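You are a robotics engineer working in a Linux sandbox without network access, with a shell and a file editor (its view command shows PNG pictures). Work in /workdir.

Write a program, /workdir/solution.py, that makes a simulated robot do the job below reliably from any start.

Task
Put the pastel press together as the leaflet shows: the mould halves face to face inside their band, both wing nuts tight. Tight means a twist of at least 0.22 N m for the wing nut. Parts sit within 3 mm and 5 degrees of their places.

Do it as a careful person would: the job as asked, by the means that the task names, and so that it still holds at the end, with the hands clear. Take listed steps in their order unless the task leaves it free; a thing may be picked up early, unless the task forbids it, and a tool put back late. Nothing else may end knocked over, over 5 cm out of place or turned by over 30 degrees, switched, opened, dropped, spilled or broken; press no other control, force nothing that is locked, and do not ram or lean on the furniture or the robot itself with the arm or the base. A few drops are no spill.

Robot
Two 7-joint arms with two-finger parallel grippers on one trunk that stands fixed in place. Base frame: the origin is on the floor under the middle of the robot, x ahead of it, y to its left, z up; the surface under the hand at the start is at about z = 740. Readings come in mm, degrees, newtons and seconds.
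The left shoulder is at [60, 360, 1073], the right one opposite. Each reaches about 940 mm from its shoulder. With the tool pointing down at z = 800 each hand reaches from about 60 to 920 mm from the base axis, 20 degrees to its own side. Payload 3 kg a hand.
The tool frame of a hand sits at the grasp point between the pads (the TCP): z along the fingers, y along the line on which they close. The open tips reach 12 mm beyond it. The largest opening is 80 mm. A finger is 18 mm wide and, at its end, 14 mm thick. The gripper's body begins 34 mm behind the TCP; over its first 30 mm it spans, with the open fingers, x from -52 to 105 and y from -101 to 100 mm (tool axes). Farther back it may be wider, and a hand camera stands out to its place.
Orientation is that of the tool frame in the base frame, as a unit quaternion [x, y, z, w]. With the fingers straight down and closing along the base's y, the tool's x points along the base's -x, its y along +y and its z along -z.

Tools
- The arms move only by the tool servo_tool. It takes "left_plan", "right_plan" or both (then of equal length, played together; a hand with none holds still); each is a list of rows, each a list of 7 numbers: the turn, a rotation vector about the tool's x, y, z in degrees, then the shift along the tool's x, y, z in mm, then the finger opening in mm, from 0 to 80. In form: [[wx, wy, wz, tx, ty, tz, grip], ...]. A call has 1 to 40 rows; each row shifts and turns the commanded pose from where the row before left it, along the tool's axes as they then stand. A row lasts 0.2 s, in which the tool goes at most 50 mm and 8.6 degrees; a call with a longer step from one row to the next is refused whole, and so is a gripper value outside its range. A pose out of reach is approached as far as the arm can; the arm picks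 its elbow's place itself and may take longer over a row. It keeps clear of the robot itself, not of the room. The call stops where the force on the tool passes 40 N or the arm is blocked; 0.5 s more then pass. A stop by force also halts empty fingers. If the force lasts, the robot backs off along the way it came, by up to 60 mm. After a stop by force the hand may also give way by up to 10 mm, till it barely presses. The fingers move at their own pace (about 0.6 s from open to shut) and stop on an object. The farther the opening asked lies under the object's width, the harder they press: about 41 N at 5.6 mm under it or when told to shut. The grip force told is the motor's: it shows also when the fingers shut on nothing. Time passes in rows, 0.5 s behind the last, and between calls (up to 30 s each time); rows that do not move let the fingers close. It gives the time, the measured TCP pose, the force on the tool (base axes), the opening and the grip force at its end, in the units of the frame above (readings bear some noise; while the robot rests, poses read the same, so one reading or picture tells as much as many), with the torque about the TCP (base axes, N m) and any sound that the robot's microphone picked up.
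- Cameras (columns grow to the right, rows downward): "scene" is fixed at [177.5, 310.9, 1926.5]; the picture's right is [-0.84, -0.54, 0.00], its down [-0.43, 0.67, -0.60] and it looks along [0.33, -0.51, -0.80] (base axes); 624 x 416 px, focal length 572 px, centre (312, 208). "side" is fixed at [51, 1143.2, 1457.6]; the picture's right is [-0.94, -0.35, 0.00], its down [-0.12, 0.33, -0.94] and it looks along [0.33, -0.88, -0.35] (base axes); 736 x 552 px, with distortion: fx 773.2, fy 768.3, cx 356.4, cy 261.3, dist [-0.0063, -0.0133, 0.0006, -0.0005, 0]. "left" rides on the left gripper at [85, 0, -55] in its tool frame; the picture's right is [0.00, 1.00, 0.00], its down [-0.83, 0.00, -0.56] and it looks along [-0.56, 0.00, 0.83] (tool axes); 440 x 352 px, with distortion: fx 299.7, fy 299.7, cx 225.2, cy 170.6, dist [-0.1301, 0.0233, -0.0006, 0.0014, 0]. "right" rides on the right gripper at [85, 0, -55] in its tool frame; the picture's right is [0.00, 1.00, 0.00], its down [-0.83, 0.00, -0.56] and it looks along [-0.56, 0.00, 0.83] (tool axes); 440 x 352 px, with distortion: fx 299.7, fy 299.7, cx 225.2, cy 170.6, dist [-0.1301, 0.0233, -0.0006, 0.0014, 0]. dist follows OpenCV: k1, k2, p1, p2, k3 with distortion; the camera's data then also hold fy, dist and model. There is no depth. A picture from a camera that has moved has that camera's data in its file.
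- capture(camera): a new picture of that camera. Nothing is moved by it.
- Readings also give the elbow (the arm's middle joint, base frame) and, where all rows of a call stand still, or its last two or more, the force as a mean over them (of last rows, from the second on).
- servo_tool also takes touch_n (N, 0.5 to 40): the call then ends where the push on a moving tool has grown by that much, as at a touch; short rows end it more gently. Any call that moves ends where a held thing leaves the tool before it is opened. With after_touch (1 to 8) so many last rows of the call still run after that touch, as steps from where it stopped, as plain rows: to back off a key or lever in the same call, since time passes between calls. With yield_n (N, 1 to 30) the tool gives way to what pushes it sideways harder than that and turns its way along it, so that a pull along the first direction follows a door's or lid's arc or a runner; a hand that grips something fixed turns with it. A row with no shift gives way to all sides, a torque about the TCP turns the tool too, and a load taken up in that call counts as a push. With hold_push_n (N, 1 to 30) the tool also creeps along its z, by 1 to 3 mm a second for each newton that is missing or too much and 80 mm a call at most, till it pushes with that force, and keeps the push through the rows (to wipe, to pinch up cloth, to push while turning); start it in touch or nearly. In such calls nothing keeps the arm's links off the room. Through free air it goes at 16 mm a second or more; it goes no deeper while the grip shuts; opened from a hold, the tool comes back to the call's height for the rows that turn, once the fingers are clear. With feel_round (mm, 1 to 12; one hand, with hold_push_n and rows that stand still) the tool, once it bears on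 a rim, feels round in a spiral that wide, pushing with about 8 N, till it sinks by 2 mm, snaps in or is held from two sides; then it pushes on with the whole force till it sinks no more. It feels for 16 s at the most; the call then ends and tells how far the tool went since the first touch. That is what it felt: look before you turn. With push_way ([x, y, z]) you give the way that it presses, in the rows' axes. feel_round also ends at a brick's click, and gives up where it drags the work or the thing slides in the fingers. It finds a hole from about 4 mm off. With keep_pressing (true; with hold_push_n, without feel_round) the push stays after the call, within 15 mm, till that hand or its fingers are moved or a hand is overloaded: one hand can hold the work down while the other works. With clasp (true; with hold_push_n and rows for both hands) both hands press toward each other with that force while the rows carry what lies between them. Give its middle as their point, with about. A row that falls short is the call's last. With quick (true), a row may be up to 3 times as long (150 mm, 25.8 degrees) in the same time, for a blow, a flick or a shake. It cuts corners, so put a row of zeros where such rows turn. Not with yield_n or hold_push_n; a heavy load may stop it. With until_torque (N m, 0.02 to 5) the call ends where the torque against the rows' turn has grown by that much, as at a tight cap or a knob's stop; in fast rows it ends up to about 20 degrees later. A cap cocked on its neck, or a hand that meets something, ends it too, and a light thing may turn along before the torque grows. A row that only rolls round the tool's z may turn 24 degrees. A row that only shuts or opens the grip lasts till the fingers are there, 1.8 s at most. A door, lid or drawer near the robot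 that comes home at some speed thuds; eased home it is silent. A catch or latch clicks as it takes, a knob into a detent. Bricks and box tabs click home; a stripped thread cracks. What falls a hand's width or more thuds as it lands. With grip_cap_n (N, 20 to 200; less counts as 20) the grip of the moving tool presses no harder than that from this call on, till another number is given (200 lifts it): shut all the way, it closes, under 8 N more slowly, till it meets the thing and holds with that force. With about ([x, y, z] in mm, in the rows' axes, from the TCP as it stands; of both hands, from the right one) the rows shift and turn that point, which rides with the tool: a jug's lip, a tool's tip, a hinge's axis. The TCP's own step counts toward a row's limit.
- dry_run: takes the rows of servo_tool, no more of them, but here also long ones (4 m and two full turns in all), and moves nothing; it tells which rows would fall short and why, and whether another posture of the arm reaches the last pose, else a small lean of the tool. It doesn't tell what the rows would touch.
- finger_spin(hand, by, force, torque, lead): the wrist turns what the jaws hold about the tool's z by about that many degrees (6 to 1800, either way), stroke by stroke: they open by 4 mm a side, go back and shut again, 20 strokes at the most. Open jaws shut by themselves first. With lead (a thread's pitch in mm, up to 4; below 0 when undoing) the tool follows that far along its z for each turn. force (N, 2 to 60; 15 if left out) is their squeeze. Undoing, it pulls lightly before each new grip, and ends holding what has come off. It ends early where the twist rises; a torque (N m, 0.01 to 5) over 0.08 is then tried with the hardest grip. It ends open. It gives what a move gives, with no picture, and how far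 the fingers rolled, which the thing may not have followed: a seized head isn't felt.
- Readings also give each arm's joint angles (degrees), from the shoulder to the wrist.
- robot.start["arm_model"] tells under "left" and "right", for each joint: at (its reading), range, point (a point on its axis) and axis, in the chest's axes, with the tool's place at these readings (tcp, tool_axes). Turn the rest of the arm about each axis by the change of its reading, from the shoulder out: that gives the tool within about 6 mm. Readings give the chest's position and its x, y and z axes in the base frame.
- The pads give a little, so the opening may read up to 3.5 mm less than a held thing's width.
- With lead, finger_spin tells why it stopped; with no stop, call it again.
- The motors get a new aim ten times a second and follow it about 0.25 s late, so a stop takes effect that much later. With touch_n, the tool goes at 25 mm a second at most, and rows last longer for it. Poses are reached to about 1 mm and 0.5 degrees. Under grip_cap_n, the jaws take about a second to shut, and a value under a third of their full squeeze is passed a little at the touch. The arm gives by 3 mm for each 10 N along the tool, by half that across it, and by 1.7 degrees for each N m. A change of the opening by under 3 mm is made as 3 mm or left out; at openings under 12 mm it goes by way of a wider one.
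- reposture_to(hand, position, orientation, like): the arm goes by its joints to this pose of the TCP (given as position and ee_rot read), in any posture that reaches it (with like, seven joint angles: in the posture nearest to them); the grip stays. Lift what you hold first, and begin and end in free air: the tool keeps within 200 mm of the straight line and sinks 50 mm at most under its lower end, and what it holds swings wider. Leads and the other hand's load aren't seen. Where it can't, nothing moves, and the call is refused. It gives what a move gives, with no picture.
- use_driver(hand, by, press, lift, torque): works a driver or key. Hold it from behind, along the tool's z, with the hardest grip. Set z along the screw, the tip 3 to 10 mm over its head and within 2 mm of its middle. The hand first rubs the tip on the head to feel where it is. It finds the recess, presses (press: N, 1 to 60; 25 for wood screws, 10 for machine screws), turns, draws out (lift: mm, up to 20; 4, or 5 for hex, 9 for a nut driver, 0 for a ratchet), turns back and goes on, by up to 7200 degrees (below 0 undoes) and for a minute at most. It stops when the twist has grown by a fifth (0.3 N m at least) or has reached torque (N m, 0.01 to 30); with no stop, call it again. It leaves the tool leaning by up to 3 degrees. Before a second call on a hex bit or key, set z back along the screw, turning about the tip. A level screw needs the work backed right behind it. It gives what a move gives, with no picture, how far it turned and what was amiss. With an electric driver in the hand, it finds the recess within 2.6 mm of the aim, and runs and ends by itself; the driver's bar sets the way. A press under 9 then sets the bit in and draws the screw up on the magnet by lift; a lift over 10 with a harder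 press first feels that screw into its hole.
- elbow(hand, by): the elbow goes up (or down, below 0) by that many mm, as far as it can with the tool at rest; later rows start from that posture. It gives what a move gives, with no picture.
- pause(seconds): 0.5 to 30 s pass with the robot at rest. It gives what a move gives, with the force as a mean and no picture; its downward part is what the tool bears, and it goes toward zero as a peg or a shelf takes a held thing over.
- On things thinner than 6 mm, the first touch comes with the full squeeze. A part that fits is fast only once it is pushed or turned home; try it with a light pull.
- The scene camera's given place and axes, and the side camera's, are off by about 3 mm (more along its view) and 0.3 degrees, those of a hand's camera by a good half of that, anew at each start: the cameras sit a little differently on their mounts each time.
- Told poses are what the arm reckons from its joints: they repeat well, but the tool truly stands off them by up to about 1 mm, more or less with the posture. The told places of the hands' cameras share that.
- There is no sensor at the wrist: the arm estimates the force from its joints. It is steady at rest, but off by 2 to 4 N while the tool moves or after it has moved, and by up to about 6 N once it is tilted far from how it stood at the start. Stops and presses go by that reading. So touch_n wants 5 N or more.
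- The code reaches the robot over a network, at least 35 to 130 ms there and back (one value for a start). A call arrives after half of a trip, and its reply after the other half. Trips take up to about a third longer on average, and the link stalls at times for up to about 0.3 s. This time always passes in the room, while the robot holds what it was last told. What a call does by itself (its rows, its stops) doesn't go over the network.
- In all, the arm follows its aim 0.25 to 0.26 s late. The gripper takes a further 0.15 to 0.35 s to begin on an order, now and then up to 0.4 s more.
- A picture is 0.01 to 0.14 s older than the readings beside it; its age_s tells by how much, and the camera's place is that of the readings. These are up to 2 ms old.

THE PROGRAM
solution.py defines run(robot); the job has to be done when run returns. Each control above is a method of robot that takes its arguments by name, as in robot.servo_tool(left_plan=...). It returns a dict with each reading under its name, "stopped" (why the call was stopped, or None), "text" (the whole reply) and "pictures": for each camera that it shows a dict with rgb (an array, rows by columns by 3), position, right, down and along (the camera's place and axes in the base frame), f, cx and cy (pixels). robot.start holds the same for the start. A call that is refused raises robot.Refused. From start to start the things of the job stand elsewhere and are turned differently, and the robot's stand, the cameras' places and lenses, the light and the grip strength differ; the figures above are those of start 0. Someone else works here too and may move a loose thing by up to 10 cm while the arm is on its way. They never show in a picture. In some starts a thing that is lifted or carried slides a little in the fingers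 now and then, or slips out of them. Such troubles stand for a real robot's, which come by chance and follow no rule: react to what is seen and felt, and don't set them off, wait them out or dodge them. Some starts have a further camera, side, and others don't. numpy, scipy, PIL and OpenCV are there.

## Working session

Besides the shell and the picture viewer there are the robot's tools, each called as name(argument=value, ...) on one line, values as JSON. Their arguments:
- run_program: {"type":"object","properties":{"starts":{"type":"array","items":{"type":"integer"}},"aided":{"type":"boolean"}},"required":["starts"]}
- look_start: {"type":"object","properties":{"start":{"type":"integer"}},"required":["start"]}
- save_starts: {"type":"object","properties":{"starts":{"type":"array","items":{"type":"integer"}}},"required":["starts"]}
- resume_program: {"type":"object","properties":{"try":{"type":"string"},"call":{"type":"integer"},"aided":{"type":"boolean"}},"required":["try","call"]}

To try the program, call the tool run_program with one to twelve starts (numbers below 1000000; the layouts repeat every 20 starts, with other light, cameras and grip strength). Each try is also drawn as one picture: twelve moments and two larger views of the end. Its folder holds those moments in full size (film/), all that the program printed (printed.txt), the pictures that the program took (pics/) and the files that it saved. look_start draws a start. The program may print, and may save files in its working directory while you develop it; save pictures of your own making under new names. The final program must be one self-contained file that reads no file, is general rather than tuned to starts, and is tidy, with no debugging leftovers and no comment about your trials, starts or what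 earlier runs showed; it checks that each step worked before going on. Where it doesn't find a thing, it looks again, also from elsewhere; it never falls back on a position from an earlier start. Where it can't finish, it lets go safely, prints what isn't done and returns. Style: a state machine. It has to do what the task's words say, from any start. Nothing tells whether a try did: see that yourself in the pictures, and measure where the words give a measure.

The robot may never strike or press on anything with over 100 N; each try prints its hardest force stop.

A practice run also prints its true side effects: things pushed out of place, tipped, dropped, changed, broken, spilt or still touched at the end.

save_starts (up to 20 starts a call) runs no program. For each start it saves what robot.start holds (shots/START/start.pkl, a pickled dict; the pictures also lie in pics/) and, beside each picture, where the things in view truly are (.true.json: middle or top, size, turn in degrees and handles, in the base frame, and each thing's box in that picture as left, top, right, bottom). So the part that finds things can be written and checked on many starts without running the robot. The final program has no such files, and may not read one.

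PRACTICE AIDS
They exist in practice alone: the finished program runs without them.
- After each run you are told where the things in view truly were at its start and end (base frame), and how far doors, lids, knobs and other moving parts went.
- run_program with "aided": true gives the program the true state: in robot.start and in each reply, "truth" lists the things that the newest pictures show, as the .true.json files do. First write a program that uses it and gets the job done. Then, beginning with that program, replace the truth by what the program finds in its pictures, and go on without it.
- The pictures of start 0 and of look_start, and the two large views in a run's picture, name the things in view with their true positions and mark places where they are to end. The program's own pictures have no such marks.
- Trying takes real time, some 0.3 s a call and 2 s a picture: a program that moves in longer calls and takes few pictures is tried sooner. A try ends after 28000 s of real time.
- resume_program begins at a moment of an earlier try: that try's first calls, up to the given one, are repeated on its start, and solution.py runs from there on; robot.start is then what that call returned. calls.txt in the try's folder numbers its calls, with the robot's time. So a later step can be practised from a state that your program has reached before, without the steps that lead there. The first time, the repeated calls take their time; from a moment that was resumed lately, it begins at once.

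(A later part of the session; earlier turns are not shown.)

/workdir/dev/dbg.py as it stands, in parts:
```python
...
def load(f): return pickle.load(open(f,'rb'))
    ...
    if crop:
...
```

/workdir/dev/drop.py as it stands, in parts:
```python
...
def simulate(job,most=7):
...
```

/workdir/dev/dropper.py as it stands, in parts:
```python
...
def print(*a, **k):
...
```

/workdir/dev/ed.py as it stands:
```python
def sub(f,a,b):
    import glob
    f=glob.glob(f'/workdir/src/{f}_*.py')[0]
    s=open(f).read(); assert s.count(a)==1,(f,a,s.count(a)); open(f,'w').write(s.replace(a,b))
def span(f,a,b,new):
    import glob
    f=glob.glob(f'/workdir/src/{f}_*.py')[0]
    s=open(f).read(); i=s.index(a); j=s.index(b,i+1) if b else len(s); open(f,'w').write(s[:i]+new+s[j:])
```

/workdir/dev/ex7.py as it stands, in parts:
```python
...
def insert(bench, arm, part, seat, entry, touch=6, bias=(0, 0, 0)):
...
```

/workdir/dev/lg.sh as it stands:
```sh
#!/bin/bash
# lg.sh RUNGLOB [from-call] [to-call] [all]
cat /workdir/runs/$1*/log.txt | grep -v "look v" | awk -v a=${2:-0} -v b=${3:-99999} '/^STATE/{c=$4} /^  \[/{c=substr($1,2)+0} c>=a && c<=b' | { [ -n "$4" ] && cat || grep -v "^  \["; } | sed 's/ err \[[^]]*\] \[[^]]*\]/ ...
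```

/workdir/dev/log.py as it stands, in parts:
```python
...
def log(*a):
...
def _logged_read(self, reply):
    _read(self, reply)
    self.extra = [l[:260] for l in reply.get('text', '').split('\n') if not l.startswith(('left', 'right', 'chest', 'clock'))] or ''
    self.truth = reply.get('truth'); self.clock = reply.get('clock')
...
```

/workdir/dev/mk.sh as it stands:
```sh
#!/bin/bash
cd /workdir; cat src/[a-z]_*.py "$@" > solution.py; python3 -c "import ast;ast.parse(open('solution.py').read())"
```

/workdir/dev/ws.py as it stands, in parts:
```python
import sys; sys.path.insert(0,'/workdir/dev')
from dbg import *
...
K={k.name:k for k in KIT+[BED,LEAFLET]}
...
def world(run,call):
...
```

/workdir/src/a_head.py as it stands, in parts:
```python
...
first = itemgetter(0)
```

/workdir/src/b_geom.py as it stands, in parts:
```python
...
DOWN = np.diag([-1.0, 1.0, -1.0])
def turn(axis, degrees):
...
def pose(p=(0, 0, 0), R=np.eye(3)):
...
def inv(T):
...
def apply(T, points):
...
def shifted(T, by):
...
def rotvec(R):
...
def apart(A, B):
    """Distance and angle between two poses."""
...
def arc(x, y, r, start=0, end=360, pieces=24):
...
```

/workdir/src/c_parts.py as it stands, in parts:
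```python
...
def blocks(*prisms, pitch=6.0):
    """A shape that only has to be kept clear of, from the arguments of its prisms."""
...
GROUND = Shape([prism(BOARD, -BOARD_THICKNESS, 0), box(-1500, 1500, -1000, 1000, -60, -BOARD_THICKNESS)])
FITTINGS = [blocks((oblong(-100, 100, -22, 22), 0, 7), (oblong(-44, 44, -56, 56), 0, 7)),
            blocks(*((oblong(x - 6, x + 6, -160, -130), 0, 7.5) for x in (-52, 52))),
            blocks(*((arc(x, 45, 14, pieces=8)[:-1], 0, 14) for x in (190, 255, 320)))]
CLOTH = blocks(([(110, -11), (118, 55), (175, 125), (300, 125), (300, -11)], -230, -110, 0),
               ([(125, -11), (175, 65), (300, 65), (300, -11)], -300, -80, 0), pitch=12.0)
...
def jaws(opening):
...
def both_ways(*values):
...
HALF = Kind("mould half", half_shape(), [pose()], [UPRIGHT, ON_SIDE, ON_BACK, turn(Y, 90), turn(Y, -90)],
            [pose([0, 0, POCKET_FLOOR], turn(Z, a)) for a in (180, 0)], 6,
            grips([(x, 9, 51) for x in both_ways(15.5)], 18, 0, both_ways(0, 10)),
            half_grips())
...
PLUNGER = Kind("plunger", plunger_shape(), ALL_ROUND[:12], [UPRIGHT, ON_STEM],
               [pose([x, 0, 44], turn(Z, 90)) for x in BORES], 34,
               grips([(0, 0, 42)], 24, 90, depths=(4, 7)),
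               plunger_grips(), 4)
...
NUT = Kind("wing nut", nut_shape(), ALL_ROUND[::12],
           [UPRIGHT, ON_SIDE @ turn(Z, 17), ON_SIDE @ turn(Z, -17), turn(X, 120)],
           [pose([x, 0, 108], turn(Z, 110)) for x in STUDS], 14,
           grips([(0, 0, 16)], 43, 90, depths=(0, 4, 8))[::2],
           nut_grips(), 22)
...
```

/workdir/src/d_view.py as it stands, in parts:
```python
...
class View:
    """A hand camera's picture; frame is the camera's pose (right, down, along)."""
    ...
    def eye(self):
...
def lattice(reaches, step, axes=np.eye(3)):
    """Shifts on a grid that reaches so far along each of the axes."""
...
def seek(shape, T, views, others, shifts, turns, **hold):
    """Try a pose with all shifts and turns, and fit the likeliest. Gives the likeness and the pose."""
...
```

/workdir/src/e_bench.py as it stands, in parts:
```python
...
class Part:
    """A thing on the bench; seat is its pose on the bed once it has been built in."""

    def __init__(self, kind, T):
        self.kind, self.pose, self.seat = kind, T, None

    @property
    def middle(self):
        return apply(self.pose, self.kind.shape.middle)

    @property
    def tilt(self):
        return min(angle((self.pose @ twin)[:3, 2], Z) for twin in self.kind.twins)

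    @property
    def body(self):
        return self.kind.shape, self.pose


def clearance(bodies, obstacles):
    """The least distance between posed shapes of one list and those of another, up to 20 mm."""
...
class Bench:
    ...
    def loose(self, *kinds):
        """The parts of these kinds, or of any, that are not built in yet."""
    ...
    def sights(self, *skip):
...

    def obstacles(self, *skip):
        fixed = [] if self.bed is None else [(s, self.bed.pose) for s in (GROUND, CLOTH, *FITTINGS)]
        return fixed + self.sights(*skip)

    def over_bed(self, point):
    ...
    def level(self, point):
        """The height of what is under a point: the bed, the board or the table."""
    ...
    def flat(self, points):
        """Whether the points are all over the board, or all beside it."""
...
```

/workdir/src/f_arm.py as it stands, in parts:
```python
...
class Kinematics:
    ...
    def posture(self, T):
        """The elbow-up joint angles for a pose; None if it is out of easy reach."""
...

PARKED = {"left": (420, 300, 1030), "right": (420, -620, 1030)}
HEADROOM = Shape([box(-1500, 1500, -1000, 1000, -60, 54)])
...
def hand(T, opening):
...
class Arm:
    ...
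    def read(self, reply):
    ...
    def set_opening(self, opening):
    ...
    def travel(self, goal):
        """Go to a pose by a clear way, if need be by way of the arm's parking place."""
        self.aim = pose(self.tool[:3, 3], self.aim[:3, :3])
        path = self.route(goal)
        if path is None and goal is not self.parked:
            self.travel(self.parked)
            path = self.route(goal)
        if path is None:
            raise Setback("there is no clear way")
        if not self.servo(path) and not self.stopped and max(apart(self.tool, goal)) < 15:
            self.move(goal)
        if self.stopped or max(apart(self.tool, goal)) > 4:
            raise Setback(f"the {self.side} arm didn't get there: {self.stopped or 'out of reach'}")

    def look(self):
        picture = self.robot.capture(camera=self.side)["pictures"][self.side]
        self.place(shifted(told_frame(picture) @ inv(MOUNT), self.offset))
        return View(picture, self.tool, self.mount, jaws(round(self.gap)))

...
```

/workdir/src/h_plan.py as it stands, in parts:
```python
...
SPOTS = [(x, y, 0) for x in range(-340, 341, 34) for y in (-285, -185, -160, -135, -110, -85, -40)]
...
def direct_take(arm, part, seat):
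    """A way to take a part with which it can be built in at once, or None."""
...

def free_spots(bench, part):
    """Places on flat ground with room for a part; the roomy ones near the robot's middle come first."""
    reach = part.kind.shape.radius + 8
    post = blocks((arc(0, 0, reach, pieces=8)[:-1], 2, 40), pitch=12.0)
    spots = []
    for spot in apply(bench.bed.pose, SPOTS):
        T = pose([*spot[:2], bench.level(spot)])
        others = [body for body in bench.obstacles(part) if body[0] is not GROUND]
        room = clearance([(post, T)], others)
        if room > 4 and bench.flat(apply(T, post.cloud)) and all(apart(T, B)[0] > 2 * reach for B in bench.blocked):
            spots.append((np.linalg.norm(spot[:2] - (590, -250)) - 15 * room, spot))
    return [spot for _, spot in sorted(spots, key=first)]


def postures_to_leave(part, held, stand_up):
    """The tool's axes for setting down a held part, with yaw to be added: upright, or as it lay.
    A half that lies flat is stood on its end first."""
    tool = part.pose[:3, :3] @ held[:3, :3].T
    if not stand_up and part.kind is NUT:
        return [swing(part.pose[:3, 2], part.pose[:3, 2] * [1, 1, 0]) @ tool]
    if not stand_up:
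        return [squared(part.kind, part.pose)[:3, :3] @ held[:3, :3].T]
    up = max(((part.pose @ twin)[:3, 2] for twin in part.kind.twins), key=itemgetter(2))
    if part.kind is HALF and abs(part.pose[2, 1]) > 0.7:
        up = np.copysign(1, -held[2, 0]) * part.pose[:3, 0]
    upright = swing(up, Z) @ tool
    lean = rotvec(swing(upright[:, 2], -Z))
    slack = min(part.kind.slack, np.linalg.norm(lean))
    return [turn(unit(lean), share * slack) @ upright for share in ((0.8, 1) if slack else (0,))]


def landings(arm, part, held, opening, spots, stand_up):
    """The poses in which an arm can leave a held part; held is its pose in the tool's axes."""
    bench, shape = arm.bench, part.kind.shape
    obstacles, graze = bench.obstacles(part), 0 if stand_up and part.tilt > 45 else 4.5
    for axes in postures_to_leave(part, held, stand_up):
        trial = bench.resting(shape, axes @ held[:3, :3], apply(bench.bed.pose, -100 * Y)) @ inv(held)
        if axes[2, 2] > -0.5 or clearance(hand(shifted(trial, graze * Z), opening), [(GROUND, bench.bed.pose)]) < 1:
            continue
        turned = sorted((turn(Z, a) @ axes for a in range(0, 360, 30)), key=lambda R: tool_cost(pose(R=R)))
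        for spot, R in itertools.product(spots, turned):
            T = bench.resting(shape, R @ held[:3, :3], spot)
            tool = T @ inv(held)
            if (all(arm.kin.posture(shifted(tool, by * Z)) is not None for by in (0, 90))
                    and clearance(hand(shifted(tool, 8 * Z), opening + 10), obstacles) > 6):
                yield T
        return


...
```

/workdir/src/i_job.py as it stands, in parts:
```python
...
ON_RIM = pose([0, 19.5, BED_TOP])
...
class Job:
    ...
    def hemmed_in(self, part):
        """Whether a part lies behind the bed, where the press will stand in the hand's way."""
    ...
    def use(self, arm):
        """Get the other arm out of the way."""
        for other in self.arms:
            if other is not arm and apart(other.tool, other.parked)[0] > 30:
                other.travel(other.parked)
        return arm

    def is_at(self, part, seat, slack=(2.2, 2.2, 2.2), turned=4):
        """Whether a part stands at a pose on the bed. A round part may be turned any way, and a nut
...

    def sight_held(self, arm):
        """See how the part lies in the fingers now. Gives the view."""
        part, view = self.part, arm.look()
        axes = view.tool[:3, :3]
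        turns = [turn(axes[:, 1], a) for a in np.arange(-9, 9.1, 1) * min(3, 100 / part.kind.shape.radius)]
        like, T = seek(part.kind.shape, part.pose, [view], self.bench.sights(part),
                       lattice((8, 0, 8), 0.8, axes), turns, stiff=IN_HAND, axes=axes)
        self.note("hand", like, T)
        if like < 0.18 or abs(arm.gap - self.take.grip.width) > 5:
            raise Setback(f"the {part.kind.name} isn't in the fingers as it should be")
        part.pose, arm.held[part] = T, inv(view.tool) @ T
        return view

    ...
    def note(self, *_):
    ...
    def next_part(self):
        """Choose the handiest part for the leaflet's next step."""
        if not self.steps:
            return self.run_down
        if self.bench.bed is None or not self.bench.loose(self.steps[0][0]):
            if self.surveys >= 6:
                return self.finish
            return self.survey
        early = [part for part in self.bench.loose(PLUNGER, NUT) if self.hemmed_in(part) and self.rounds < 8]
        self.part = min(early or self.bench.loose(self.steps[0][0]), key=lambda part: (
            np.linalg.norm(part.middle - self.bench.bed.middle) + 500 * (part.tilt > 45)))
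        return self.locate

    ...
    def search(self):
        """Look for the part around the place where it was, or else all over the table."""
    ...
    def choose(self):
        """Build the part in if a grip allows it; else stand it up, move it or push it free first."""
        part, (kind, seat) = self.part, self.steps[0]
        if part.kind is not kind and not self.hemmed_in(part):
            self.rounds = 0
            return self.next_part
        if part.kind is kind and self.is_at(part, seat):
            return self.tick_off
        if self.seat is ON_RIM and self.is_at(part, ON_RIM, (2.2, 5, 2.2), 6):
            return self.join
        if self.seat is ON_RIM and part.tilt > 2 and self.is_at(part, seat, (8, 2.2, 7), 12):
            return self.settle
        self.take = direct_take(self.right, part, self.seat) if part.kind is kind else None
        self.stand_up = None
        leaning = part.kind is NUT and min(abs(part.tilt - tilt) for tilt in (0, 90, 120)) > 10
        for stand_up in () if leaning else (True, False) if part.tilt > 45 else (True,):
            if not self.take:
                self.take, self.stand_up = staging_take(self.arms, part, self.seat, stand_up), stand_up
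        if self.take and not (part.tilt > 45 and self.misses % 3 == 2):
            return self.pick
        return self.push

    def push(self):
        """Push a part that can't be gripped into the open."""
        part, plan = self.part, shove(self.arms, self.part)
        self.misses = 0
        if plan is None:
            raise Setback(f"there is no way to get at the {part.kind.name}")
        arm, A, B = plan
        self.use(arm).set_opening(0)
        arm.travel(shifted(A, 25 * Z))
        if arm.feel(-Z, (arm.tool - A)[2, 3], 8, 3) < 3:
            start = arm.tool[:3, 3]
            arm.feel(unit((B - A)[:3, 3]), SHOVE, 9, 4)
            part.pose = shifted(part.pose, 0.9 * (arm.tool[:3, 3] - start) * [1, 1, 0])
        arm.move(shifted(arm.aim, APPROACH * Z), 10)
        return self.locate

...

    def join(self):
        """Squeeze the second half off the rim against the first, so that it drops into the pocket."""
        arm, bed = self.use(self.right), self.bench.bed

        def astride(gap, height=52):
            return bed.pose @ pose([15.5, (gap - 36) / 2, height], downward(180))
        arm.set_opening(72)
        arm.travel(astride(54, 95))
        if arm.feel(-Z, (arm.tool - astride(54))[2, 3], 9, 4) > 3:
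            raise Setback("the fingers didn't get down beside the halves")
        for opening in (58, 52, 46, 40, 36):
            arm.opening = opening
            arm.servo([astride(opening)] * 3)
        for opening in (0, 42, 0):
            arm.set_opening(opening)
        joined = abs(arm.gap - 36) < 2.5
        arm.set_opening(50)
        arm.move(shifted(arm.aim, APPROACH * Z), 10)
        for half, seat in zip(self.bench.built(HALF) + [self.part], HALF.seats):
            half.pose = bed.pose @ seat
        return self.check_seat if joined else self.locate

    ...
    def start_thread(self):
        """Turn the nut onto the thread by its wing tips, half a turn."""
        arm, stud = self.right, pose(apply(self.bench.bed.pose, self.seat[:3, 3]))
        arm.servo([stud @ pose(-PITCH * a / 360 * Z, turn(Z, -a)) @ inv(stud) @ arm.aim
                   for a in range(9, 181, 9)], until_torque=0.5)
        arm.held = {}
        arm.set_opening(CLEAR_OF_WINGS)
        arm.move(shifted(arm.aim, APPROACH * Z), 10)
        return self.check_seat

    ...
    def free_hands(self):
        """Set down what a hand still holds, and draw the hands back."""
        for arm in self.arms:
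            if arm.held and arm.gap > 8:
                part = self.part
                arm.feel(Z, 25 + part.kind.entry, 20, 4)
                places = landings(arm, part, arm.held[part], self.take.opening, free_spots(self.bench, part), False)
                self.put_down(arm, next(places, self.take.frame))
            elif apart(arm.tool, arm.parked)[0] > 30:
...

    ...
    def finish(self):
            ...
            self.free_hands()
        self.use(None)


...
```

View /workdir/start0/pics/000_side.png

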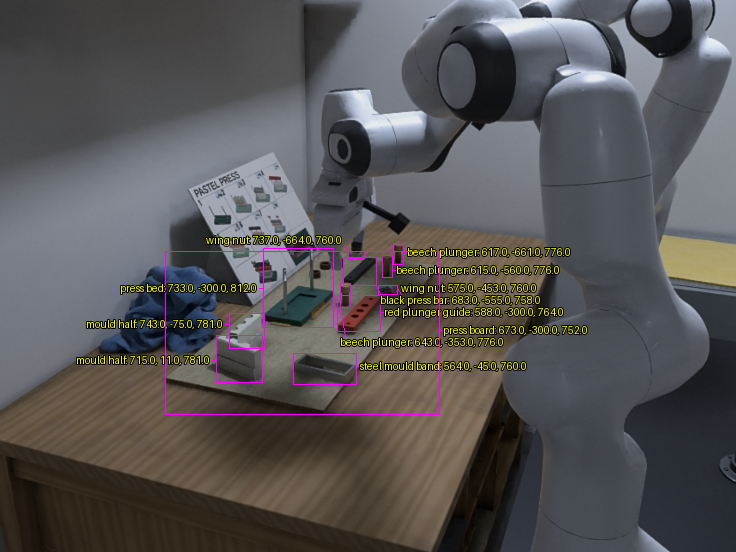

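```bash
cd /workdir && sed -i "s/'clock'))\]/'clock', 'stops so far'))]/" dev/log.py && dev/lg.sh 028_start33 108 226 all | sed 's/ Tq.*//; s/ lean / /' | cut -c1-150 | grep -v "^>" | sed -n '12,16p;30,62p;86,125p'
```

```text
 [120] r n1 -> [733.9 -216.2 803.8] yaw 90.0 [0. -0.3] F [-1. 0.5 -0.1]
 [121] r n6 -> [733.5 -215.5 848.2] yaw 90.0 [0.0 0.4] F [-2. 0.5 -1.8]
bed 79 v34 [0.1 0.2 0.3] tilt 0.0
seat 55 v34 [-0.2 0.6 8.8] tilt 0.1
PRINT mould half is in
hand 58 v39 [-0.3 0.0 79.3] tilt 0.3 [-16.2 -0.0 11.4] rv [179.3 0.4 15.2]
bed 73 v39 [0.0 -0.3 0.1] tilt 0.1 [-29.4 0.7 89.5 ] rv [179.0 0.5 15.4]
 [139] r n2 -> [734.6 -214.2 839.7] yaw 90.3 [-9.4 0.0] F [-1.8 -0.9 -2. ]
 [140] r n2 -> [733.4 -214.2 836. ] yaw 89.5 [-9.9 -0.1] F [-1.2 0.4 -2.2]
 [141] r n20 {'touch_n': 7} -> [733.8 -214.7 803.1] yaw 89.6 [-9.4 -0.3] F [-2.7 -1.9 -0.2]
 [142] r n3 {'touch_n': 7} -> [733.9 -214.7 803.1] yaw 89.7 [-9.4 -0.2] F [-3. -1.7 -0.8]
 [143] r n2 {'hold_push_n': 10, 'feel_round': 3, 'push_way': [-0.1492745329136543, 0.04580317640726195, 0.962950653030435]} -> [731.7 -214.9 803. ] ya
 [144] r n11 {'touch_n': 20} -> [732.1 -214.9 843.9] yaw 90.2 [-9.3 -0.4] F [-1.1 -2.9 -4.3]
hand 55 v40 [0.0 -1.0 79.0] tilt 3.6 [-16.6 -0.0 10.5] rv [-178.8 -0.2 -20.0]
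bed 74 v40 [-0.2 0.0 0.0] tilt 0.1 [-29.6 -0.5 88.5] rv [178.9 0.5 14.5]
 [146] r n2 -> [732.8 -214. 839.9] yaw 90.2 [-12.6 -0.3] F [-1.4 -1.5 -2. ]
 [147] r n2 -> [733.1 -213.8 836.3] yaw 89.7 [-13.0 0.1] F [-1.9 -0.9 -2.6]
 [148] r n20 {'touch_n': 7} -> [733.3 -213.6 819. ] yaw 89.8 [-12.6 0.0] F [-0.5 -0.9 -3.2]
 [149] r n11 {'touch_n': 7} -> [733.6 -214. 818.8] yaw 89.8 [-12.6 0.3] F [-1.1 -0.3 -0.5]
 [150] r n2 {'hold_push_n': 10, 'feel_round': 3, 'push_way': [-0.2921334884408894, -0.05308835933783465, 0.956625051469326]} -> [733.8 -214.3 802.6] y
 [151] r n3 {'touch_n': 7} -> [733.9 -214.3 802.6] yaw 89.6 [-12.5 -0.0] F [-1.2 -0.5 0. ]
 [152] r n2 {'hold_push_n': 10, 'feel_round': 3, 'push_way': [-0.2783037246648723, 0.020251109762813996, 0.959845427857171]} -> [733.3 -214. 802.1] ya
 [153] r n11 {'touch_n': 20} -> [732.6 -215.5 839.9] yaw 87.8 [-11.5 -0.6 ] F [-0.3 0.3 -1.6]
 [154] r n2 {'touch_n': 20} -> [733.2 -214.9 845. ] yaw 87.8 [-11.5 -0.6 ] F [-2.1 0. -1.9]
hand 58 v41 [0.8 0.8 80.2 ] tilt 3.6 [-16.8 -0.0 9.7] rv [-178.4 -0.3 -23.2]
bed 76 v41 [0.1 0.0 -0.0] tilt 0.1 [-33.5 2.2 88.2] rv [178.2 -3.1 17.9]
 [156] r n2 -> [732.9 -213.4 840.1] yaw 90.2 [-14.9 -0.3] F [-2.3 -2.2 -3.6]
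 [157] r n2 -> [733.7 -214.6 835.4] yaw 90.3 [-14.9 0.2] F [-1.3 -0.6 -2.6]
 [158] r n20 {'touch_n': 7} -> [733.9 -214.2 819.7] yaw 90.3 [-14.7 0.2] F [-2.3 -0.7 -1.6]
 [159] r n12 {'touch_n': 7} -> [734. -214.3 819.3] yaw 90.3 [-14.7 0.2] F [-2. -0.4 -2.1]
 [160] r n2 {'hold_push_n': 10, 'feel_round': 3, 'push_way': [-0.253062898997378, -0.06339930757069387, 0.968394404530808]} -> [733.5 -213.6 802.7] ya
 [161] r n3 {'touch_n': 7} -> [733.5 -213.6 802.7] yaw 90.0 [-12.9 -0.5] F [-1.6 -1.2 0. ]
 [162] r n2 {'hold_push_n': 10, 'feel_round': 3, 'push_way': [-0.2347395861467392, 0.09679116675569546, 0.946618411128384]} -> [732.8 -214.9 802.2] ya
 [163] r n11 {'touch_n': 20} -> [733.9 -214.7 844. ] yaw 92.0 [-12.5 -1.2] F [-0.4 0.1 -2.2]
hand 60 v42 [-0.2 0.3 79.4] tilt 3.7 [-17.5 -0.0 8.9] rv [178.1 0.8 25.3]
bed 74 v42 [0.1 0.1 -0.0] tilt 0.1 [-34.5 1.4 86.6] rv [177.8 3.2 19.6]
 [165] r n2 -> [732.7 -214.3 839.2] yaw 90.6 [-16.3 -0.1] F [-1.4 -2.1 -0.8]
 [166] r n2 -> [733.5 -213.8 835.5] yaw 90.1 [-16.2 -0.0] F [-1.5 -0.9 -2.6]
 [189] r n8 {'touch_n': 9} -> [633.2 -30.5 766.5] yaw -0.2 [-0.2 -0.2] F [-0.3 -0.9 -1.4]
 [190] r n1 -> [633.1 -30.3 766.8] yaw -0.2 [-0.2 -0.2] F [-1.6 -1.7 -0.7]
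 [191] r n6 {'touch_n': 15} -> [632.7 -29.8 796.2] yaw -0.2 [-0.2 -0.1] F [-0.3 0.2 -3.7]
hand 62 v47 [-170. -86.0 29.7] tilt 0.1 [-14.7 0.0 14.7] rv [179.9 0.1 -0.3]
 [193] r n30 -> [734. -214.3 845.8] yaw 89.8 [0.4 -0.4] F [-1.4 -0.2 -1.2]
hand 64 v48 [-0.8 0.6 79.4] tilt 0.4 [-14.8 0.0 14.9 ] rv [179.9 0.2 -0.4]
bed 74 v48 [-0.3 -0.1 -0.0] tilt 0.1 [-13.7 1.3 94.3] rv [179.6 -0.1 -0.6]
 [195] r n2 -> [732.9 -214.6 840.6] yaw 90.3 [0. 0.] F [-1.5 0.3 -2.5]
 [196] r n2 -> [732.8 -214.6 837.2] yaw 90.3 [0. 0.] F [-1.5 0. -2.3]
 [197] r n20 {'touch_n': 7} -> [733. -215. 822.] yaw 90.0 [0.4 -0.2] F [-1.2 -0.7 -3.7]
 [198] r n12 {'touch_n': 7} -> [733.2 -215.1 821.6] yaw 90.1 [0.3 -0.3] F [-0.6 0. -3.5]
 [199] r n2 {'hold_push_n': 10, 'feel_round': 3, 'push_way': [0.056496044876745, 0.056656090329653625, 0.999679909094183]} -> [733.4 -215.2 803.5] yaw
 [200] r n3 {'touch_n': 7} -> [733.4 -215.2 803.5] yaw 90.4 [1.4 -0.8 ] F [-1.7 -0.4 -0.7]
 [201] r n2 {'hold_push_n': 10, 'feel_round': 3, 'push_way': [0.05393828355641607, 0.0424902592986695, 0.995759694698017]} -> [730.6 -215.8 803.6] yaw
 [202] r n11 {'touch_n': 20} -> [731. -216.7 845.4] yaw 90.3 [2.0 -1.3] F [-0.9 -1.5 -4.3]
hand 61 v49 [1.3 -2.1 80.0] tilt 4.2 [-15.3 0.0 14.1] rv [179.9 0.1 3.1]
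bed 74 v49 [0.1 0.1 0.0] tilt 0.1 [-13.6 -0.3 94.2] rv [178.6 0.5 -3.0]
 [204] r n2 -> [733.3 -213.8 840.7] yaw 90.1 [-2.1 -0.1] F [-2.1 -1.3 -1.7]
 [205] r n2 -> [732.6 -214.7 836.5] yaw 90.1 [-2.0 -0.2] F [-1.3 0.2 -2.2]
 [206] r n20 {'touch_n': 7} -> [732.7 -214.6 822.2] yaw 90.1 [-2.0 -0.2] F [-0.5 -0.3 -2.4]
 [207] r n12 {'touch_n': 7} -> [733.2 -214.2 821.2] yaw 90.1 [-2.0 -0.2] F [-0.7 0.6 -2.2]
 [208] r n2 {'hold_push_n': 10, 'feel_round': 3, 'push_way': [-0.0535539895821772, 0.04191928737211468, 0.993660107778168]} -> [733.2 -215.4 803.5] ya
 [209] r n3 {'touch_n': 7} -> [733.3 -215.4 803.5] yaw 90.4 [-0.7 -0.7] F [0.4 0.7 -0.2]
 [210] r n2 {'hold_push_n': 10, 'feel_round': 3, 'push_way': [-0.02764605885302323, 0.02674714294560758, 0.998381951366652]} -> [733.8 -216. 803.1] ya
 [211] r n11 {'touch_n': 20} -> [734.8 -216.2 844.8] yaw 88.2 [-0.4 -0.1] F [0.2 -0.9 -3.1]
hand 60 v50 [0.5 1.8 78.7] tilt 3.0 [-15.4 0.0 13.8] rv [179.9 -0.2 5.6 ]
bed 73 v50 [-0.1 -0.0 -0.0] tilt 0.1 [-16.8 2.1 92.6] rv [179.8 -2.7 0.8]
 [213] r n2 -> [733.5 -213.9 840.6] yaw 89.9 [-3.6 -0.0] F [-1. -0.4 -2.8]
 [214] r n2 -> [732.8 -215.1 836.8] yaw 89.8 [-3.6 -0.0] F [-0.4 1.3 -2.4]
 [215] r n20 {'touch_n': 7} -> [733.4 -215.3 803.1] yaw 90.0 [-3.0 -0.3] F [-0.4 -1.2 0.5]
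 [216] r n3 {'touch_n': 7} -> [733.4 -215. 803.2] yaw 89.5 [-3.2 -0.3] F [-1.3 -1.5 0.5]
 [217] r n2 {'hold_push_n': 10, 'feel_round': 3, 'push_way': [-0.0655061279845461, 0.05857242231797458, 0.983825523843839]} -> [732.4 -215.4 802.7] ya
 [218] r n11 {'touch_n': 20} -> [731.4 -217.4 841.7] yaw 87.7 [-3.2 -0.7] F [0.7 -0.5 -1.5]
 [219] r n1 {'touch_n': 20} -> [731.6 -217.5 845.5] yaw 87.7 [-3.3 -0.8] F [0.1 0.1 -3.3]
hand 58 v51 [2.7 -1.1 79.5] tilt 2.6 [-15.7 0.0 13.0] rv [-179.7 0.1 -8.8]
bed 70 v51 [-0.0 0.1 0.1] tilt 0.1 [-23.1 0.0 92.1] rv [179.0 -3.2 5.1]
 [221] r n2 -> [733.1 -214.5 840.6] yaw 89.5 [-5.6 0.1] F [-0.5 0.5 -1.7]
 [222] r n2 -> [733.1 -214.5 835.9] yaw 89.5 [-5.4 -0.2] F [-0.1 0.3 -2.1]
 [223] r n19 {'touch_n': 7} -> [733.5 -214.4 800.3] yaw 89.5 [-5.6 -0.1] F [-2.2 1. 3. ]
 [224] r n1 -> [733.4 -214.6 800.2] yaw 89.5 [-5.6 -0.1] F [-1.2 0.5 -0.1]
```

```bash
cd /workdir && cat > tmp/x.py <<'E'
import re,glob
for f in sorted(glob.glob('runs/02[3489]_*/log.txt')):
    on=False; out=[]
    for l in open(f):
        if l.startswith('STATE'): on=l.startswith('STATE build_in') and 'band' in l
        elif on:
            m=re.match(r'  \[(\d+)\] r n\d+ (\{[^}]*\})? *-> \[([^\]]*)\]',l)
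            if m and m[2] and '20' not in m[2][:16]: out.append(('f' if 'feel' in m[2] else '')+m[3].split()[2])
            m=re.match(r'NOTE hand.*\] tilt [\d.]+ \[([^\]]*)\]',l)
            if m: out.append('H'+','.join(f'{float(v):.0f}' for v in m[1].split()[::2]))
    print(f.split('/')[1][4:],' '.join(out)[:150])
E
python3 tmp/x.py; python3 dev/show.py 028_start33 1.6 2 34o 39 42 45
```

```text
start20 H-15,15 801.2
start22 H-14,16 821.2 821.4 f804.5 804.5
start24 
start25 H-14,18 803.9 803.4
start26 H-15,15 800.9
start27 H-16,15 799.9
start41 H-15,15 801.4
start43 H-15,15 800.8
start28 H-14,14 800.3 800.3
start29 H-15,15 799.9
start30 H-15,15 800.8 800.6
start31 H-16,12 800.3
start32 H-16,11 800.1
start33 H-16,11 803.1 803.1 f803. H-17,11 819. 818.8 f802.6 802.6 f802.1 H-17,10 819.7 819.3 f802.7 802.7 f802.2 H-18,9 820. 819.3 f802.1 802. f802.6 H-15,15 
start34 H-15,15 800.5
start35 H-15,16 801.3
start36 H-16,12 800.3
start37 H-17,12 800.2
start38 H-15,12 800.2 800.
start39 
```

View /workdir/tmp/m.png

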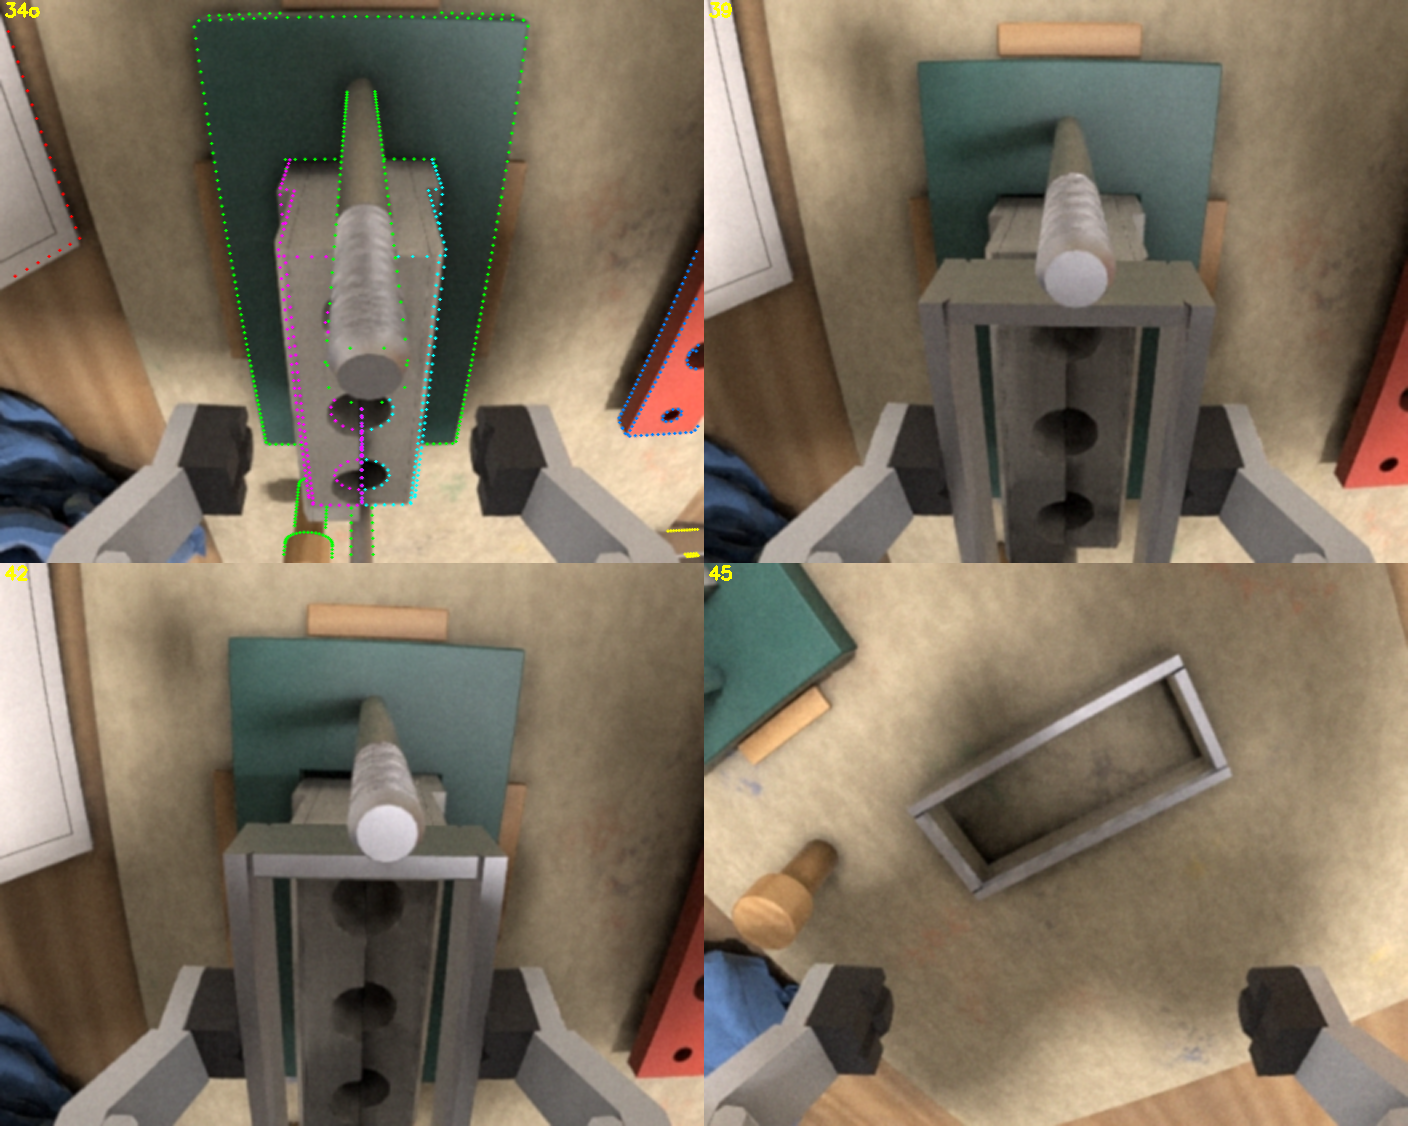

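```bash
cd /workdir && cat dev/dbg.py | head -40; cat > tmp/x.py <<'E'
import sys; sys.path.insert(0,'/workdir/dev')
from ws import *
import re
for f in sorted(glob.glob('runs/02[3-9]_*/log.txt')):
    d=os.path.dirname(f); on=False
    for l in open(f):
        if l.startswith('STATE join'): on=True
        m=re.match(r'NOTE seat (\d+) v(\d+)',l)
        if on and m:
            on=False; v=load(f'{d}/v{int(m[2]):03d}.pkl')
            view=View(v['pic'],v['tool'],v['mount'],jaws(round(v['gap'])))
            bed=[T for n,T,h in v['parts'] if n=='bed'][0]
            me=[T for n,T,h in v['parts'] if n=='mould half' and apart(T,bed@HALF.seats[1])[1]<5][0]
            others=[(K[n].shape,T) for n,T,h in v['parts'] if T is not me]
            out=''
            for a in (0,-3.5,3.5):
                T0=me@pose([0,0,3*(a!=0)],turn(Y,a))
                like,T=seek(HALF.shape,T0,[view],others,lattice((5,1,2),1,bed[:3,:3]),[np.eye(3)],stiff=(0.5,0.5,2,20,20,0.5))
                r=inv(bed)@T; out+=f' | {like*100:.0f} {r[:3,3]} {rotvec(r[:3,:3])[1]:.1f}'
            print(d[5:],m[1],re.sub(' +',' ',out))
E
python3 tmp/x.py
```

```text
import sys,pickle,glob,json,time
sys.path.insert(0,'/workdir/dev')
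from mont import mont
def load(f): return pickle.load(open(f,'rb'))
def use(*names):
    g=sys._getframe(1).f_globals
    for n in names:
        f=glob.glob(f'/workdir/src/{n}_*.py')[0] if len(n)==1 else n
        exec(compile(open(f).read(),f,'exec'),g)
def draw(view,items,scale=2,others=(),crop=None,gain=1.0):
    import cv2,numpy as np
    im=cv2.resize(np.clip(view.rgb[...,::-1]*gain,0,255).astype(np.uint8),None,fx=scale,fy=scale,interpolation=cv2.INTER_CUBIC)
    cols=[(0,255,0),(0,0,255),(255,255,0),(255,0,255),(0,255,255),(255,128,0)];allp=[]
    for k,(sh,T) in enumerate(items):
        p,_=view.edges(sh,T,others)
        q=(view.project(p@T[:3,:3].T+T[:3,3])+.5)*scale-.5;allp.append(q)
        for u in q: cv2.circle(im,(int(round(u[0]*8)),int(round(u[1]*8))),8,cols[k%6],-1,cv2.LINE_AA,3)
    if crop:
        q=np.vstack(allp);c=q.mean(0) if len(q) else np.array(im.shape[1::-1])/2
        x=int(np.clip(c[0]-crop[0]/2,0,max(0,im.shape[1]-crop[0])));y=int(np.clip(c[1]-crop[1]/2,0,max(0,im.shape[0]-crop[1])))
        im=im[y:y+crop[1],x:x+crop[0]]
    return imTraceback (most recent call last):
  File "/workdir/tmp/x.py", line 5, in <module>
    d=os.path.dirname(f); on=False
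      ^^
NameError: name 'os' is not defined. Did you forget to import 'os'?
```

```bash
cd /workdir && sed -i 's/^import re$/import re,os/' tmp/x.py && python3 tmp/x.py
```

```text
023_start20 59  | 59 [0.4 0.1 7.5] -0.0 | 40 [0.6 0.3 9. ] -3.6 | 37 [-1.3 0.2 8.4] 3.4
023_start22 72  | 66 [-0.6 0. 8.3] 0.1 | 46 [-0.2 0.2 9.8] -3.5 | 48 [-3.6 0.3 7.9] 3.4
024_start24 49  | 46 [ 0.5 -0.3 9.1] 0.1 | 43 [ 0.9 -0.3 11.6] -3.4 | 71 [-1. -0.5 9.6] 3.4
024_start25 63  | 63 [0.6 0.9 8.5] 0.0 | 37 [0.6 1.1 9.7] -3.5 | 41 [-0.8 0.5 10.6] 3.4
024_start26 70  | 63 [-0.2 0.3 7.4] -0.1 | 42 [0.1 0.4 9.1] -3.6 | 43 [-0.6 0.1 9.9] 3.4
024_start27 53  | 55 [-0.4 0.7 7.7] -0.1 | 41 [0. 0.9 9.4] -3.5 | 32 [-2.1 0.7 8.4] 3.4
024_start41 52  | 53 [-0.1 0.8 8.2] -0.1 | 36 [0.2 1. 9.4] -3.5 | 28 [-0.7 0.3 10.4] 3.4
024_start43 66  | 66 [0.3 0.4 7.2] -0.1 | 40 [3.5 0.1 8.9] -3.4 | 38 [-1.2 0.1 8.7] 3.4
027_start27 63  | 66 [0.1 0. 7.9] -0.0 | 40 [0.3 0.2 9.3] -3.5 | 32 [-0. -0.2 10.3] 3.4
028_start28 51  | 52 [ 1.1 -0.2 9. ] 0.1 | 42 [ 1.5 -0.1 12.2] -3.4 | 70 [-0.1 -0.2 11.1] 3.5
028_start29 75  | 63 [-0.1 0.6 7.2] -0.1 | 39 [0.4 0.7 8.9] -3.6 | 38 [-1.9 0.8 8. ] 3.4
028_start30 65  | 65 [-0.5 0.2 7.3] -0.0 | 49 [-0. 0.3 9. ] -3.6 | 50 [-2.6 0.3 7.9] 3.4
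028_start31 71  | 67 [ 0. -0. 8.] -0.1 | 45 [ 2.3 -0.2 8.9] -3.4 | 36 [-0.4 -0.1 10.3] 3.4
028_start32 68  | 69 [0.8 0.7 7.5] -0.1 | 52 [3.7 0.4 8.9] -3.4 | 47 [-0.3 0.6 9.9] 3.4
028_start33 55  | 54 [-0.2 0.9 9.2] 0.1 | 43 [-0.2 0.9 11. ] -3.5 | 69 [-1.1 0.7 12. ] 3.6
029_start34 59  | 58 [-0.1 0.1 7.4] -0.1 | 41 [0.1 0.5 8.8] -3.6 | 32 [-2.1 -0.1 8.2] 3.4
029_start35 62  | 62 [0.7 0.7 7.3] -0.1 | 40 [5.1 0.2 9.8] -3.4 | 33 [-0. 0.3 10.4] 3.4
029_start36 74  | 74 [-0.8 0.7 7.5] -0.1 | 44 [2. 0.5 8.9] -3.4 | 47 [-1.5 0.3 10.4] 3.4
029_start37 61  | 61 [-1. 0.5 7.4] -0.1 | 42 [-0.3 0.5 9.2] -3.6 | 43 [-3.1 0.6 7.9] 3.4
029_start38 60  | 60 [0. 1.2 8. ] -0.1 | 40 [0.2 1.4 9.1] -3.5 | 34 [-2.4 1.5 8.1] 3.4
```

```bash
cd /workdir && cat > tmp/x.py <<'E'
import re,glob
for f in sorted(glob.glob('runs/02[3-9]_*/log.txt')):
    L=[l for l in open(f) if l.startswith(('NOTE','STATE'))]
    for i,l in enumerate(L):
        if l.startswith('STATE join'):
            g=lambda s:re.sub(' +',' ',re.search(r'\[[^\]]*\]( rv \[[^\]]*\])',s)[0])
            h=[x for x in L[:i] if x.startswith('NOTE hand')][-1]
            b=[x for x in L[:i] if x.startswith('NOTE bed')][-2:]
            print(f.split('/')[1][4:],g(L[i-1]),'bed',[re.sub(' +',' ',re.search(r'\[[^\]]*\]',x)[0]) for x in b],re.sub(' +',' ',re.findall(r'\[[^\]]*\]',h)[2])); break
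E
python3 tmp/x.py
```

```text
start20 [-0.53 20.28 14.93] rv [ 0.07 0.26 -0.02] bed [] [-14.44 -9.17 53.23]
start22 [-0.55 19.9 14.83] rv [ 0.03 0.06 -0.49] bed [] [-15.24 -9.61 53.42]
start24 [-1.42 19.81 12.02] rv [-0.22 0.1 -0. ] bed [] [-15.18 -9.13 53.6 ]
start25 [-0.47 18.52 14.53] rv [-0.13 0.16 -0.27] bed [] [-15.01 -9.27 53.58]
start26 [ 0.51 20.65 14.86] rv [ 0.02 -0.01 0.2 ] bed [] [16.14 9.14 53.08]
start27 [ 0.69 20.64 14.69] rv [0.2 0.01 0.18] bed [] [16.19 9.53 53.43]
start41 [-0.15 20.09 15.12] rv [0.09 0.07 0.16] bed [] [16.21 8.92 53.5 ]
start43 [-0.49 19.95 14.44] rv [-0.14 -0.04 -0.01] bed [] [-14.17 -9.52 52.77]
start27 [ 0.78 20.24 14.76] rv [0.1 0.06 0.21] bed ['[ 0.35 -0.2 -0.02]', '[0.15 0.41 0.16]'] [15.79 8.9 54.39]
start28 [-1.06 19.34 15.1 ] rv [-0.09 0.15 0.15] bed ['[ 0.01 -0.19 0.45]', '[ 0.1 -0.03 -0.27]'] [-14.35 -9.17 52.92]
start29 [-0.05 19.98 14.56] rv [-0.13 0.06 -0.33] bed ['[-0.53 -0.58 0.27]', '[ 0.16 -0.32 0.09]'] [-15.51 -9.35 53.26]
start30 [ 0.45 19.58 14.46] rv [ 0.02 -0.07 -0.08] bed ['[0.7 0.03 0.31]', '[-0.12 0.33 0.12]'] [-5.73 9.44 54.93]
start31 [ 0.95 19.8 15.59] rv [ 0.04 -0.24 0.16] bed ['[ 0.81 -0.1 0.06]', '[-0.45 -0.45 -1.25]'] [14.92 9.4 52.98]
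start32 [-0.97 19.98 14.35] rv [-0.32 0.39 -0.11] bed ['[-0.49 -0.15 0.32]', '[-0.33 -0.18 -0.16]'] [-14.78 -9.58 52.21]
start33 [ 0.83 19.93 15.17] rv [ 0.07 -0.09 0.08] bed ['[-0.2 0.18 -0.13]', '[ 0.22 -0.17 -0.15]'] [15.56 9.18 52.42]
start34 [ 0.9 20.37 14.68] rv [ 0.06 -0.14 0.22] bed ['[ 0.18 -0.08 0.14]', '[-0.15 -0.16 -0.05]'] [-5.73 9.48 56.05]
start35 [-0.9 19.99 15.03] rv [-0.1 0.16 -0.17] bed ['[-0.44 0.5 0.88]', '[ 0.23 -0.19 0.39]'] [-14.91 -9.08 53.06]
start36 [ 0.41 20.18 14.33] rv [-0. -0.05 0.04] bed ['[ 0.6 0.19 -0.06]', '[0.01 0.17 0.28]'] [-6.59 9.61 55.99]
start37 [ 0.3 20.2 14.96] rv [-0.08 0. 0.22] bed ['[ 0.04 -0.35 -0.13]', '[ 0.17 0.06 -0.26]'] [ 5.49 9.04 55.94]
start38 [-0.18 20.16 14.94] rv [ 0.22 -0.18 0.04] bed ['[ 0.56 0.03 -0.02]', '[-0.05 0.01 -0.05]'] [24.39 9.08 49.46]
```

```bash
cd /workdir && python3 - <<'E'
import sys; sys.path.insert(0,'/workdir/dev')
from ed import *
sub('f','''PARKED = {"left": (420, 300, 1030), "right": (420, -620, 1030)}''','''PARKED = {"left": (660, 500, 1030), "right": (600, -700, 1030)}''')
sub('f','''    def look(self):''','''    def unwind(self):
        """Take the usual posture again, at the parking place, if the shoulder has swung round."""
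        if abs(self.joints[2]) > 85 and not self.held:
            self.travel(self.parked)
            self.read(self.robot.reposture_to(hand=self.side, position=list(PARKED[self.side]),
                                              orientation=Rotation.from_matrix(DOWN).as_quat().tolist(),
                                              like=self.kin.posture(self.parked).tolist()))
            self.aim = self.tool

    def look(self):''')
sub('i','''        """Get the other arm out of the way."""
        for other in self.arms:
            if other is not arm and apart(other.tool, other.parked)[0] > 30:
                other.travel(other.parked)
        return arm
''','''        """Get the other arm out of the way, and this one ready."""
        for other in self.arms:
            if other is not arm:
                other.park()
        arm.unwind()
        return arm
''')
sub('f','''    def unwind(self):''','''    def park(self):
        if apart(self.tool, self.parked)[0] > 30:
            self.travel(self.parked)

    def unwind(self):''')
sub('f','''            self.travel(self.parked)
            self.read(self.robot.reposture_to''','''            self.park()
            self.read(self.robot.reposture_to''')
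sub('i','''        self.use(None)
''','''        for arm in self.arms:
            arm.park()
''')
sub('i','''for a in range(9, 181, 9)], until_torque=0.5)''','''for a in np.arange(7.5, 181, 7.5)], until_torque=0.5)''')
sub('i','''        for arm in self.arms:
            if arm.held and arm.gap > 8:''','''        for arm in self.arms:
            if arm.held:
                arm.set_opening(0)
            if arm.held and arm.gap > 8:''')
span('i','''        like, T = seek(part.kind.shape, part.pose, [view], self.bench.sights(part),
                       lattice((3, 3, 6), 1)''','''    def join(self):''','''        tilts = [turn(part.pose[:3, 1], a) for a in (both_ways(0, 3.5) if part.kind is HALF else (0,))]
        like, T = seek(part.kind.shape, part.pose, [view], self.bench.sights(part),
                       lattice((3, 3, 6), 1), tilts, stiff=(0.5, 0.5, 2, 20, 20, 0.5))
        self.note("seat", like, T)
        if like < 0.4:
            return self.locate
        part.pose = T
        return self.verdict() or self.locate

''')
span('i','''        if part.kind is kind and self.is_at(part, seat):''','''        self.take = direct_take(''','''        if part.kind is kind and (state := self.verdict()):
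            return state
''')
sub('i','''        part, (kind, seat) = self.part, self.steps[0]
        if part.kind is not kind''','''        part, kind = self.part, self.steps[0][0]
        if part.kind is not kind''')
sub('i','''    def sight_held(self, arm):''','''    def verdict(self):
        """The next state if the present part is in its place or nearly so; else None."""
        part, seat = self.part, self.steps[0][1]
        if self.is_at(part, seat):
            return self.tick_off
        if self.seat is ON_RIM and self.is_at(part, ON_RIM, (2.2, 5, 2.2), 6):
            return self.join
        if self.seat is ON_RIM and part.tilt > 2 and self.is_at(part, seat, (8, 2.2, 7), 12):
            return self.settle
        return None

    def sight_held(self, arm):''')
# free spots: rank by room, check the real footprint when landing
span('h','''def free_spots(bench, part):''','''def postures_to_leave(''','''def free_spots(bench, part):
    """Places with room for a part, if need be only lengthwise; roomy ones near the robot come first."""
    reach = part.kind.shape.radius + 8
    post = blocks((arc(0, 0, reach, pieces=8)[:-1], 2, 40), pitch=12.0)
    spots = []
    for spot in apply(bench.bed.pose, SPOTS):
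        T = pose([*spot[:2], bench.level(spot)])
        room = clearance([(post, T)], bench.things(part)) - 30 * (not bench.flat(apply(T, post.cloud)))
        if room > 4 - 30 * (reach > 50) and all(apart(T, B)[0] > 2 * reach for B in bench.blocked):
            spots.append((np.linalg.norm(spot[:2] - (590, -250)) - 15 * room + 500 * (room < 4), spot))
    return [spot for _, spot in sorted(spots, key=first)]


''')
sub('h','''            if (all(arm.kin.posture(shifted(tool, by * Z)) is not None for by in (0, 90))
                    and clearance(''','''            if (bench.flat(apply(T, shape.cloud)) and clearance([(shape, T)], bench.things(part)) > 10
                    and all(arm.kin.posture(shifted(tool, by * Z)) is not None for by in (0, 90))
                    and clearance(''')
sub('h','''    others = [body for body in bench.obstacles(part) if body[0] is not GROUND]
    post = blocks((arc(0, 0, shape.radius + 25''','''    others = bench.things(part)
    post = blocks((arc(0, 0, shape.radius + 25''')
sub('e','''    def obstacles(self, *skip):
        fixed = [] if self.bed is None else [(s, self.bed.pose) for s in (GROUND, CLOTH, *FITTINGS)]
        return fixed + self.sights(*skip)
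''','''    def things(self, *skip):
        return [(shape, self.bed.pose) for shape in (CLOTH, *FITTINGS)] + self.sights(*skip)

    def obstacles(self, *skip):
        return [] if self.bed is None else [(GROUND, self.bed.pose)] + self.things(*skip)
''')
# a part that can't be got at gives way to another of its kind
sub('e','''        self.kind, self.pose, self.seat = kind, T, None
''','''        self.kind, self.pose, self.seat, self.snags = kind, T, None, 0
''')
sub('e','''    """A thing on the bench; seat is its pose on the bed once it has been built in."""''','''    """A thing on the bench. seat is its pose on the bed once it has been built in, and snags counts
    how often there was no way to get at it."""''')
sub('i','''        if plan is None:
            raise''','''        if plan is None:
            part.snags += 1
            raise''')
sub('i','''+ 500 * (part.tilt > 45)))''','''+ 500 * (part.tilt > 45) + 1000 * part.snags))''')
E
cat > tmp/x.py <<'E'
import sys; sys.path.insert(0,'/workdir/dev')
from drop import *
job=world('029_start39',32); B=job.bench; part=job.part
t=time.time(); print(len(free_spots(B,part)), simulate(job), time.time()-t, (inv(B.bed.pose)@part.pose)[:3,3])
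job=world('029_start39',32); B=job.bench; job.part=part=[p for p in B.loose(HALF) if p is not job.part][0]
t=time.time(); print(len(free_spots(B,part)), simulate(job), time.time()-t, (inv(B.bed.pose)@part.pose)[:3,3])
E
python3 tmp/x.py; grep -n "early" src/i_job.py
```

```text
93 (' lU0>0 OK', True) 0.9888718128204346 [-125.  -85.    0.]
95 (' OK', True) 0.15938472747802734 [-266.1  -80.4    0.9]
73:        """The next state if the present part is in its place or nearly so; else None."""
209:        early = [part for part in self.bench.loose(PLUNGER, NUT) if self.hemmed_in(part) and self.rounds < 8]
210:        self.part = min(early or self.bench.loose(self.steps[0][0]), key=lambda part: (
```

```bash
cd /workdir && python3 - <<'E'
import sys; sys.path.insert(0,'/workdir/dev')
from ed import *
sub('i','''        early = [part for part in self.bench.loose(PLUNGER, NUT) if self.hemmed_in(part) and self.rounds < 8]
''','''        early = [part for part in self.bench.loose(PLUNGER, NUT)
                 if self.hemmed_in(part) and not part.snags and self.rounds < 8]
''')
E
cat dev/st.py tmp/stop.py; python3 dev/st.py 029_start35 221; dev/mk.sh dev/log.py tmp/state.py tmp/stop.py
```

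```text
import sys,pickle,base64,glob
f=sorted(glob.glob(f'/workdir/runs/{sys.argv[1]}*/state_{int(sys.argv[2]):04d}_*.pkl'))[-1]; print(f)
open('/workdir/tmp/state.py','w').write('\nSTATE = %r\n'%base64.b64encode(open(f,'rb').read()))

_to = Job.tick_off
def _tick(self):
    _to(self); return None
_tick.__name__='tick_off'; Job.tick_off=_tick
_pr=print
def print(*a,**k):
    if not str(a[0]).startswith('not done'): _pr(*a,**k)
/workdir/runs/029_start35/state_0221_next_part.pkl
```

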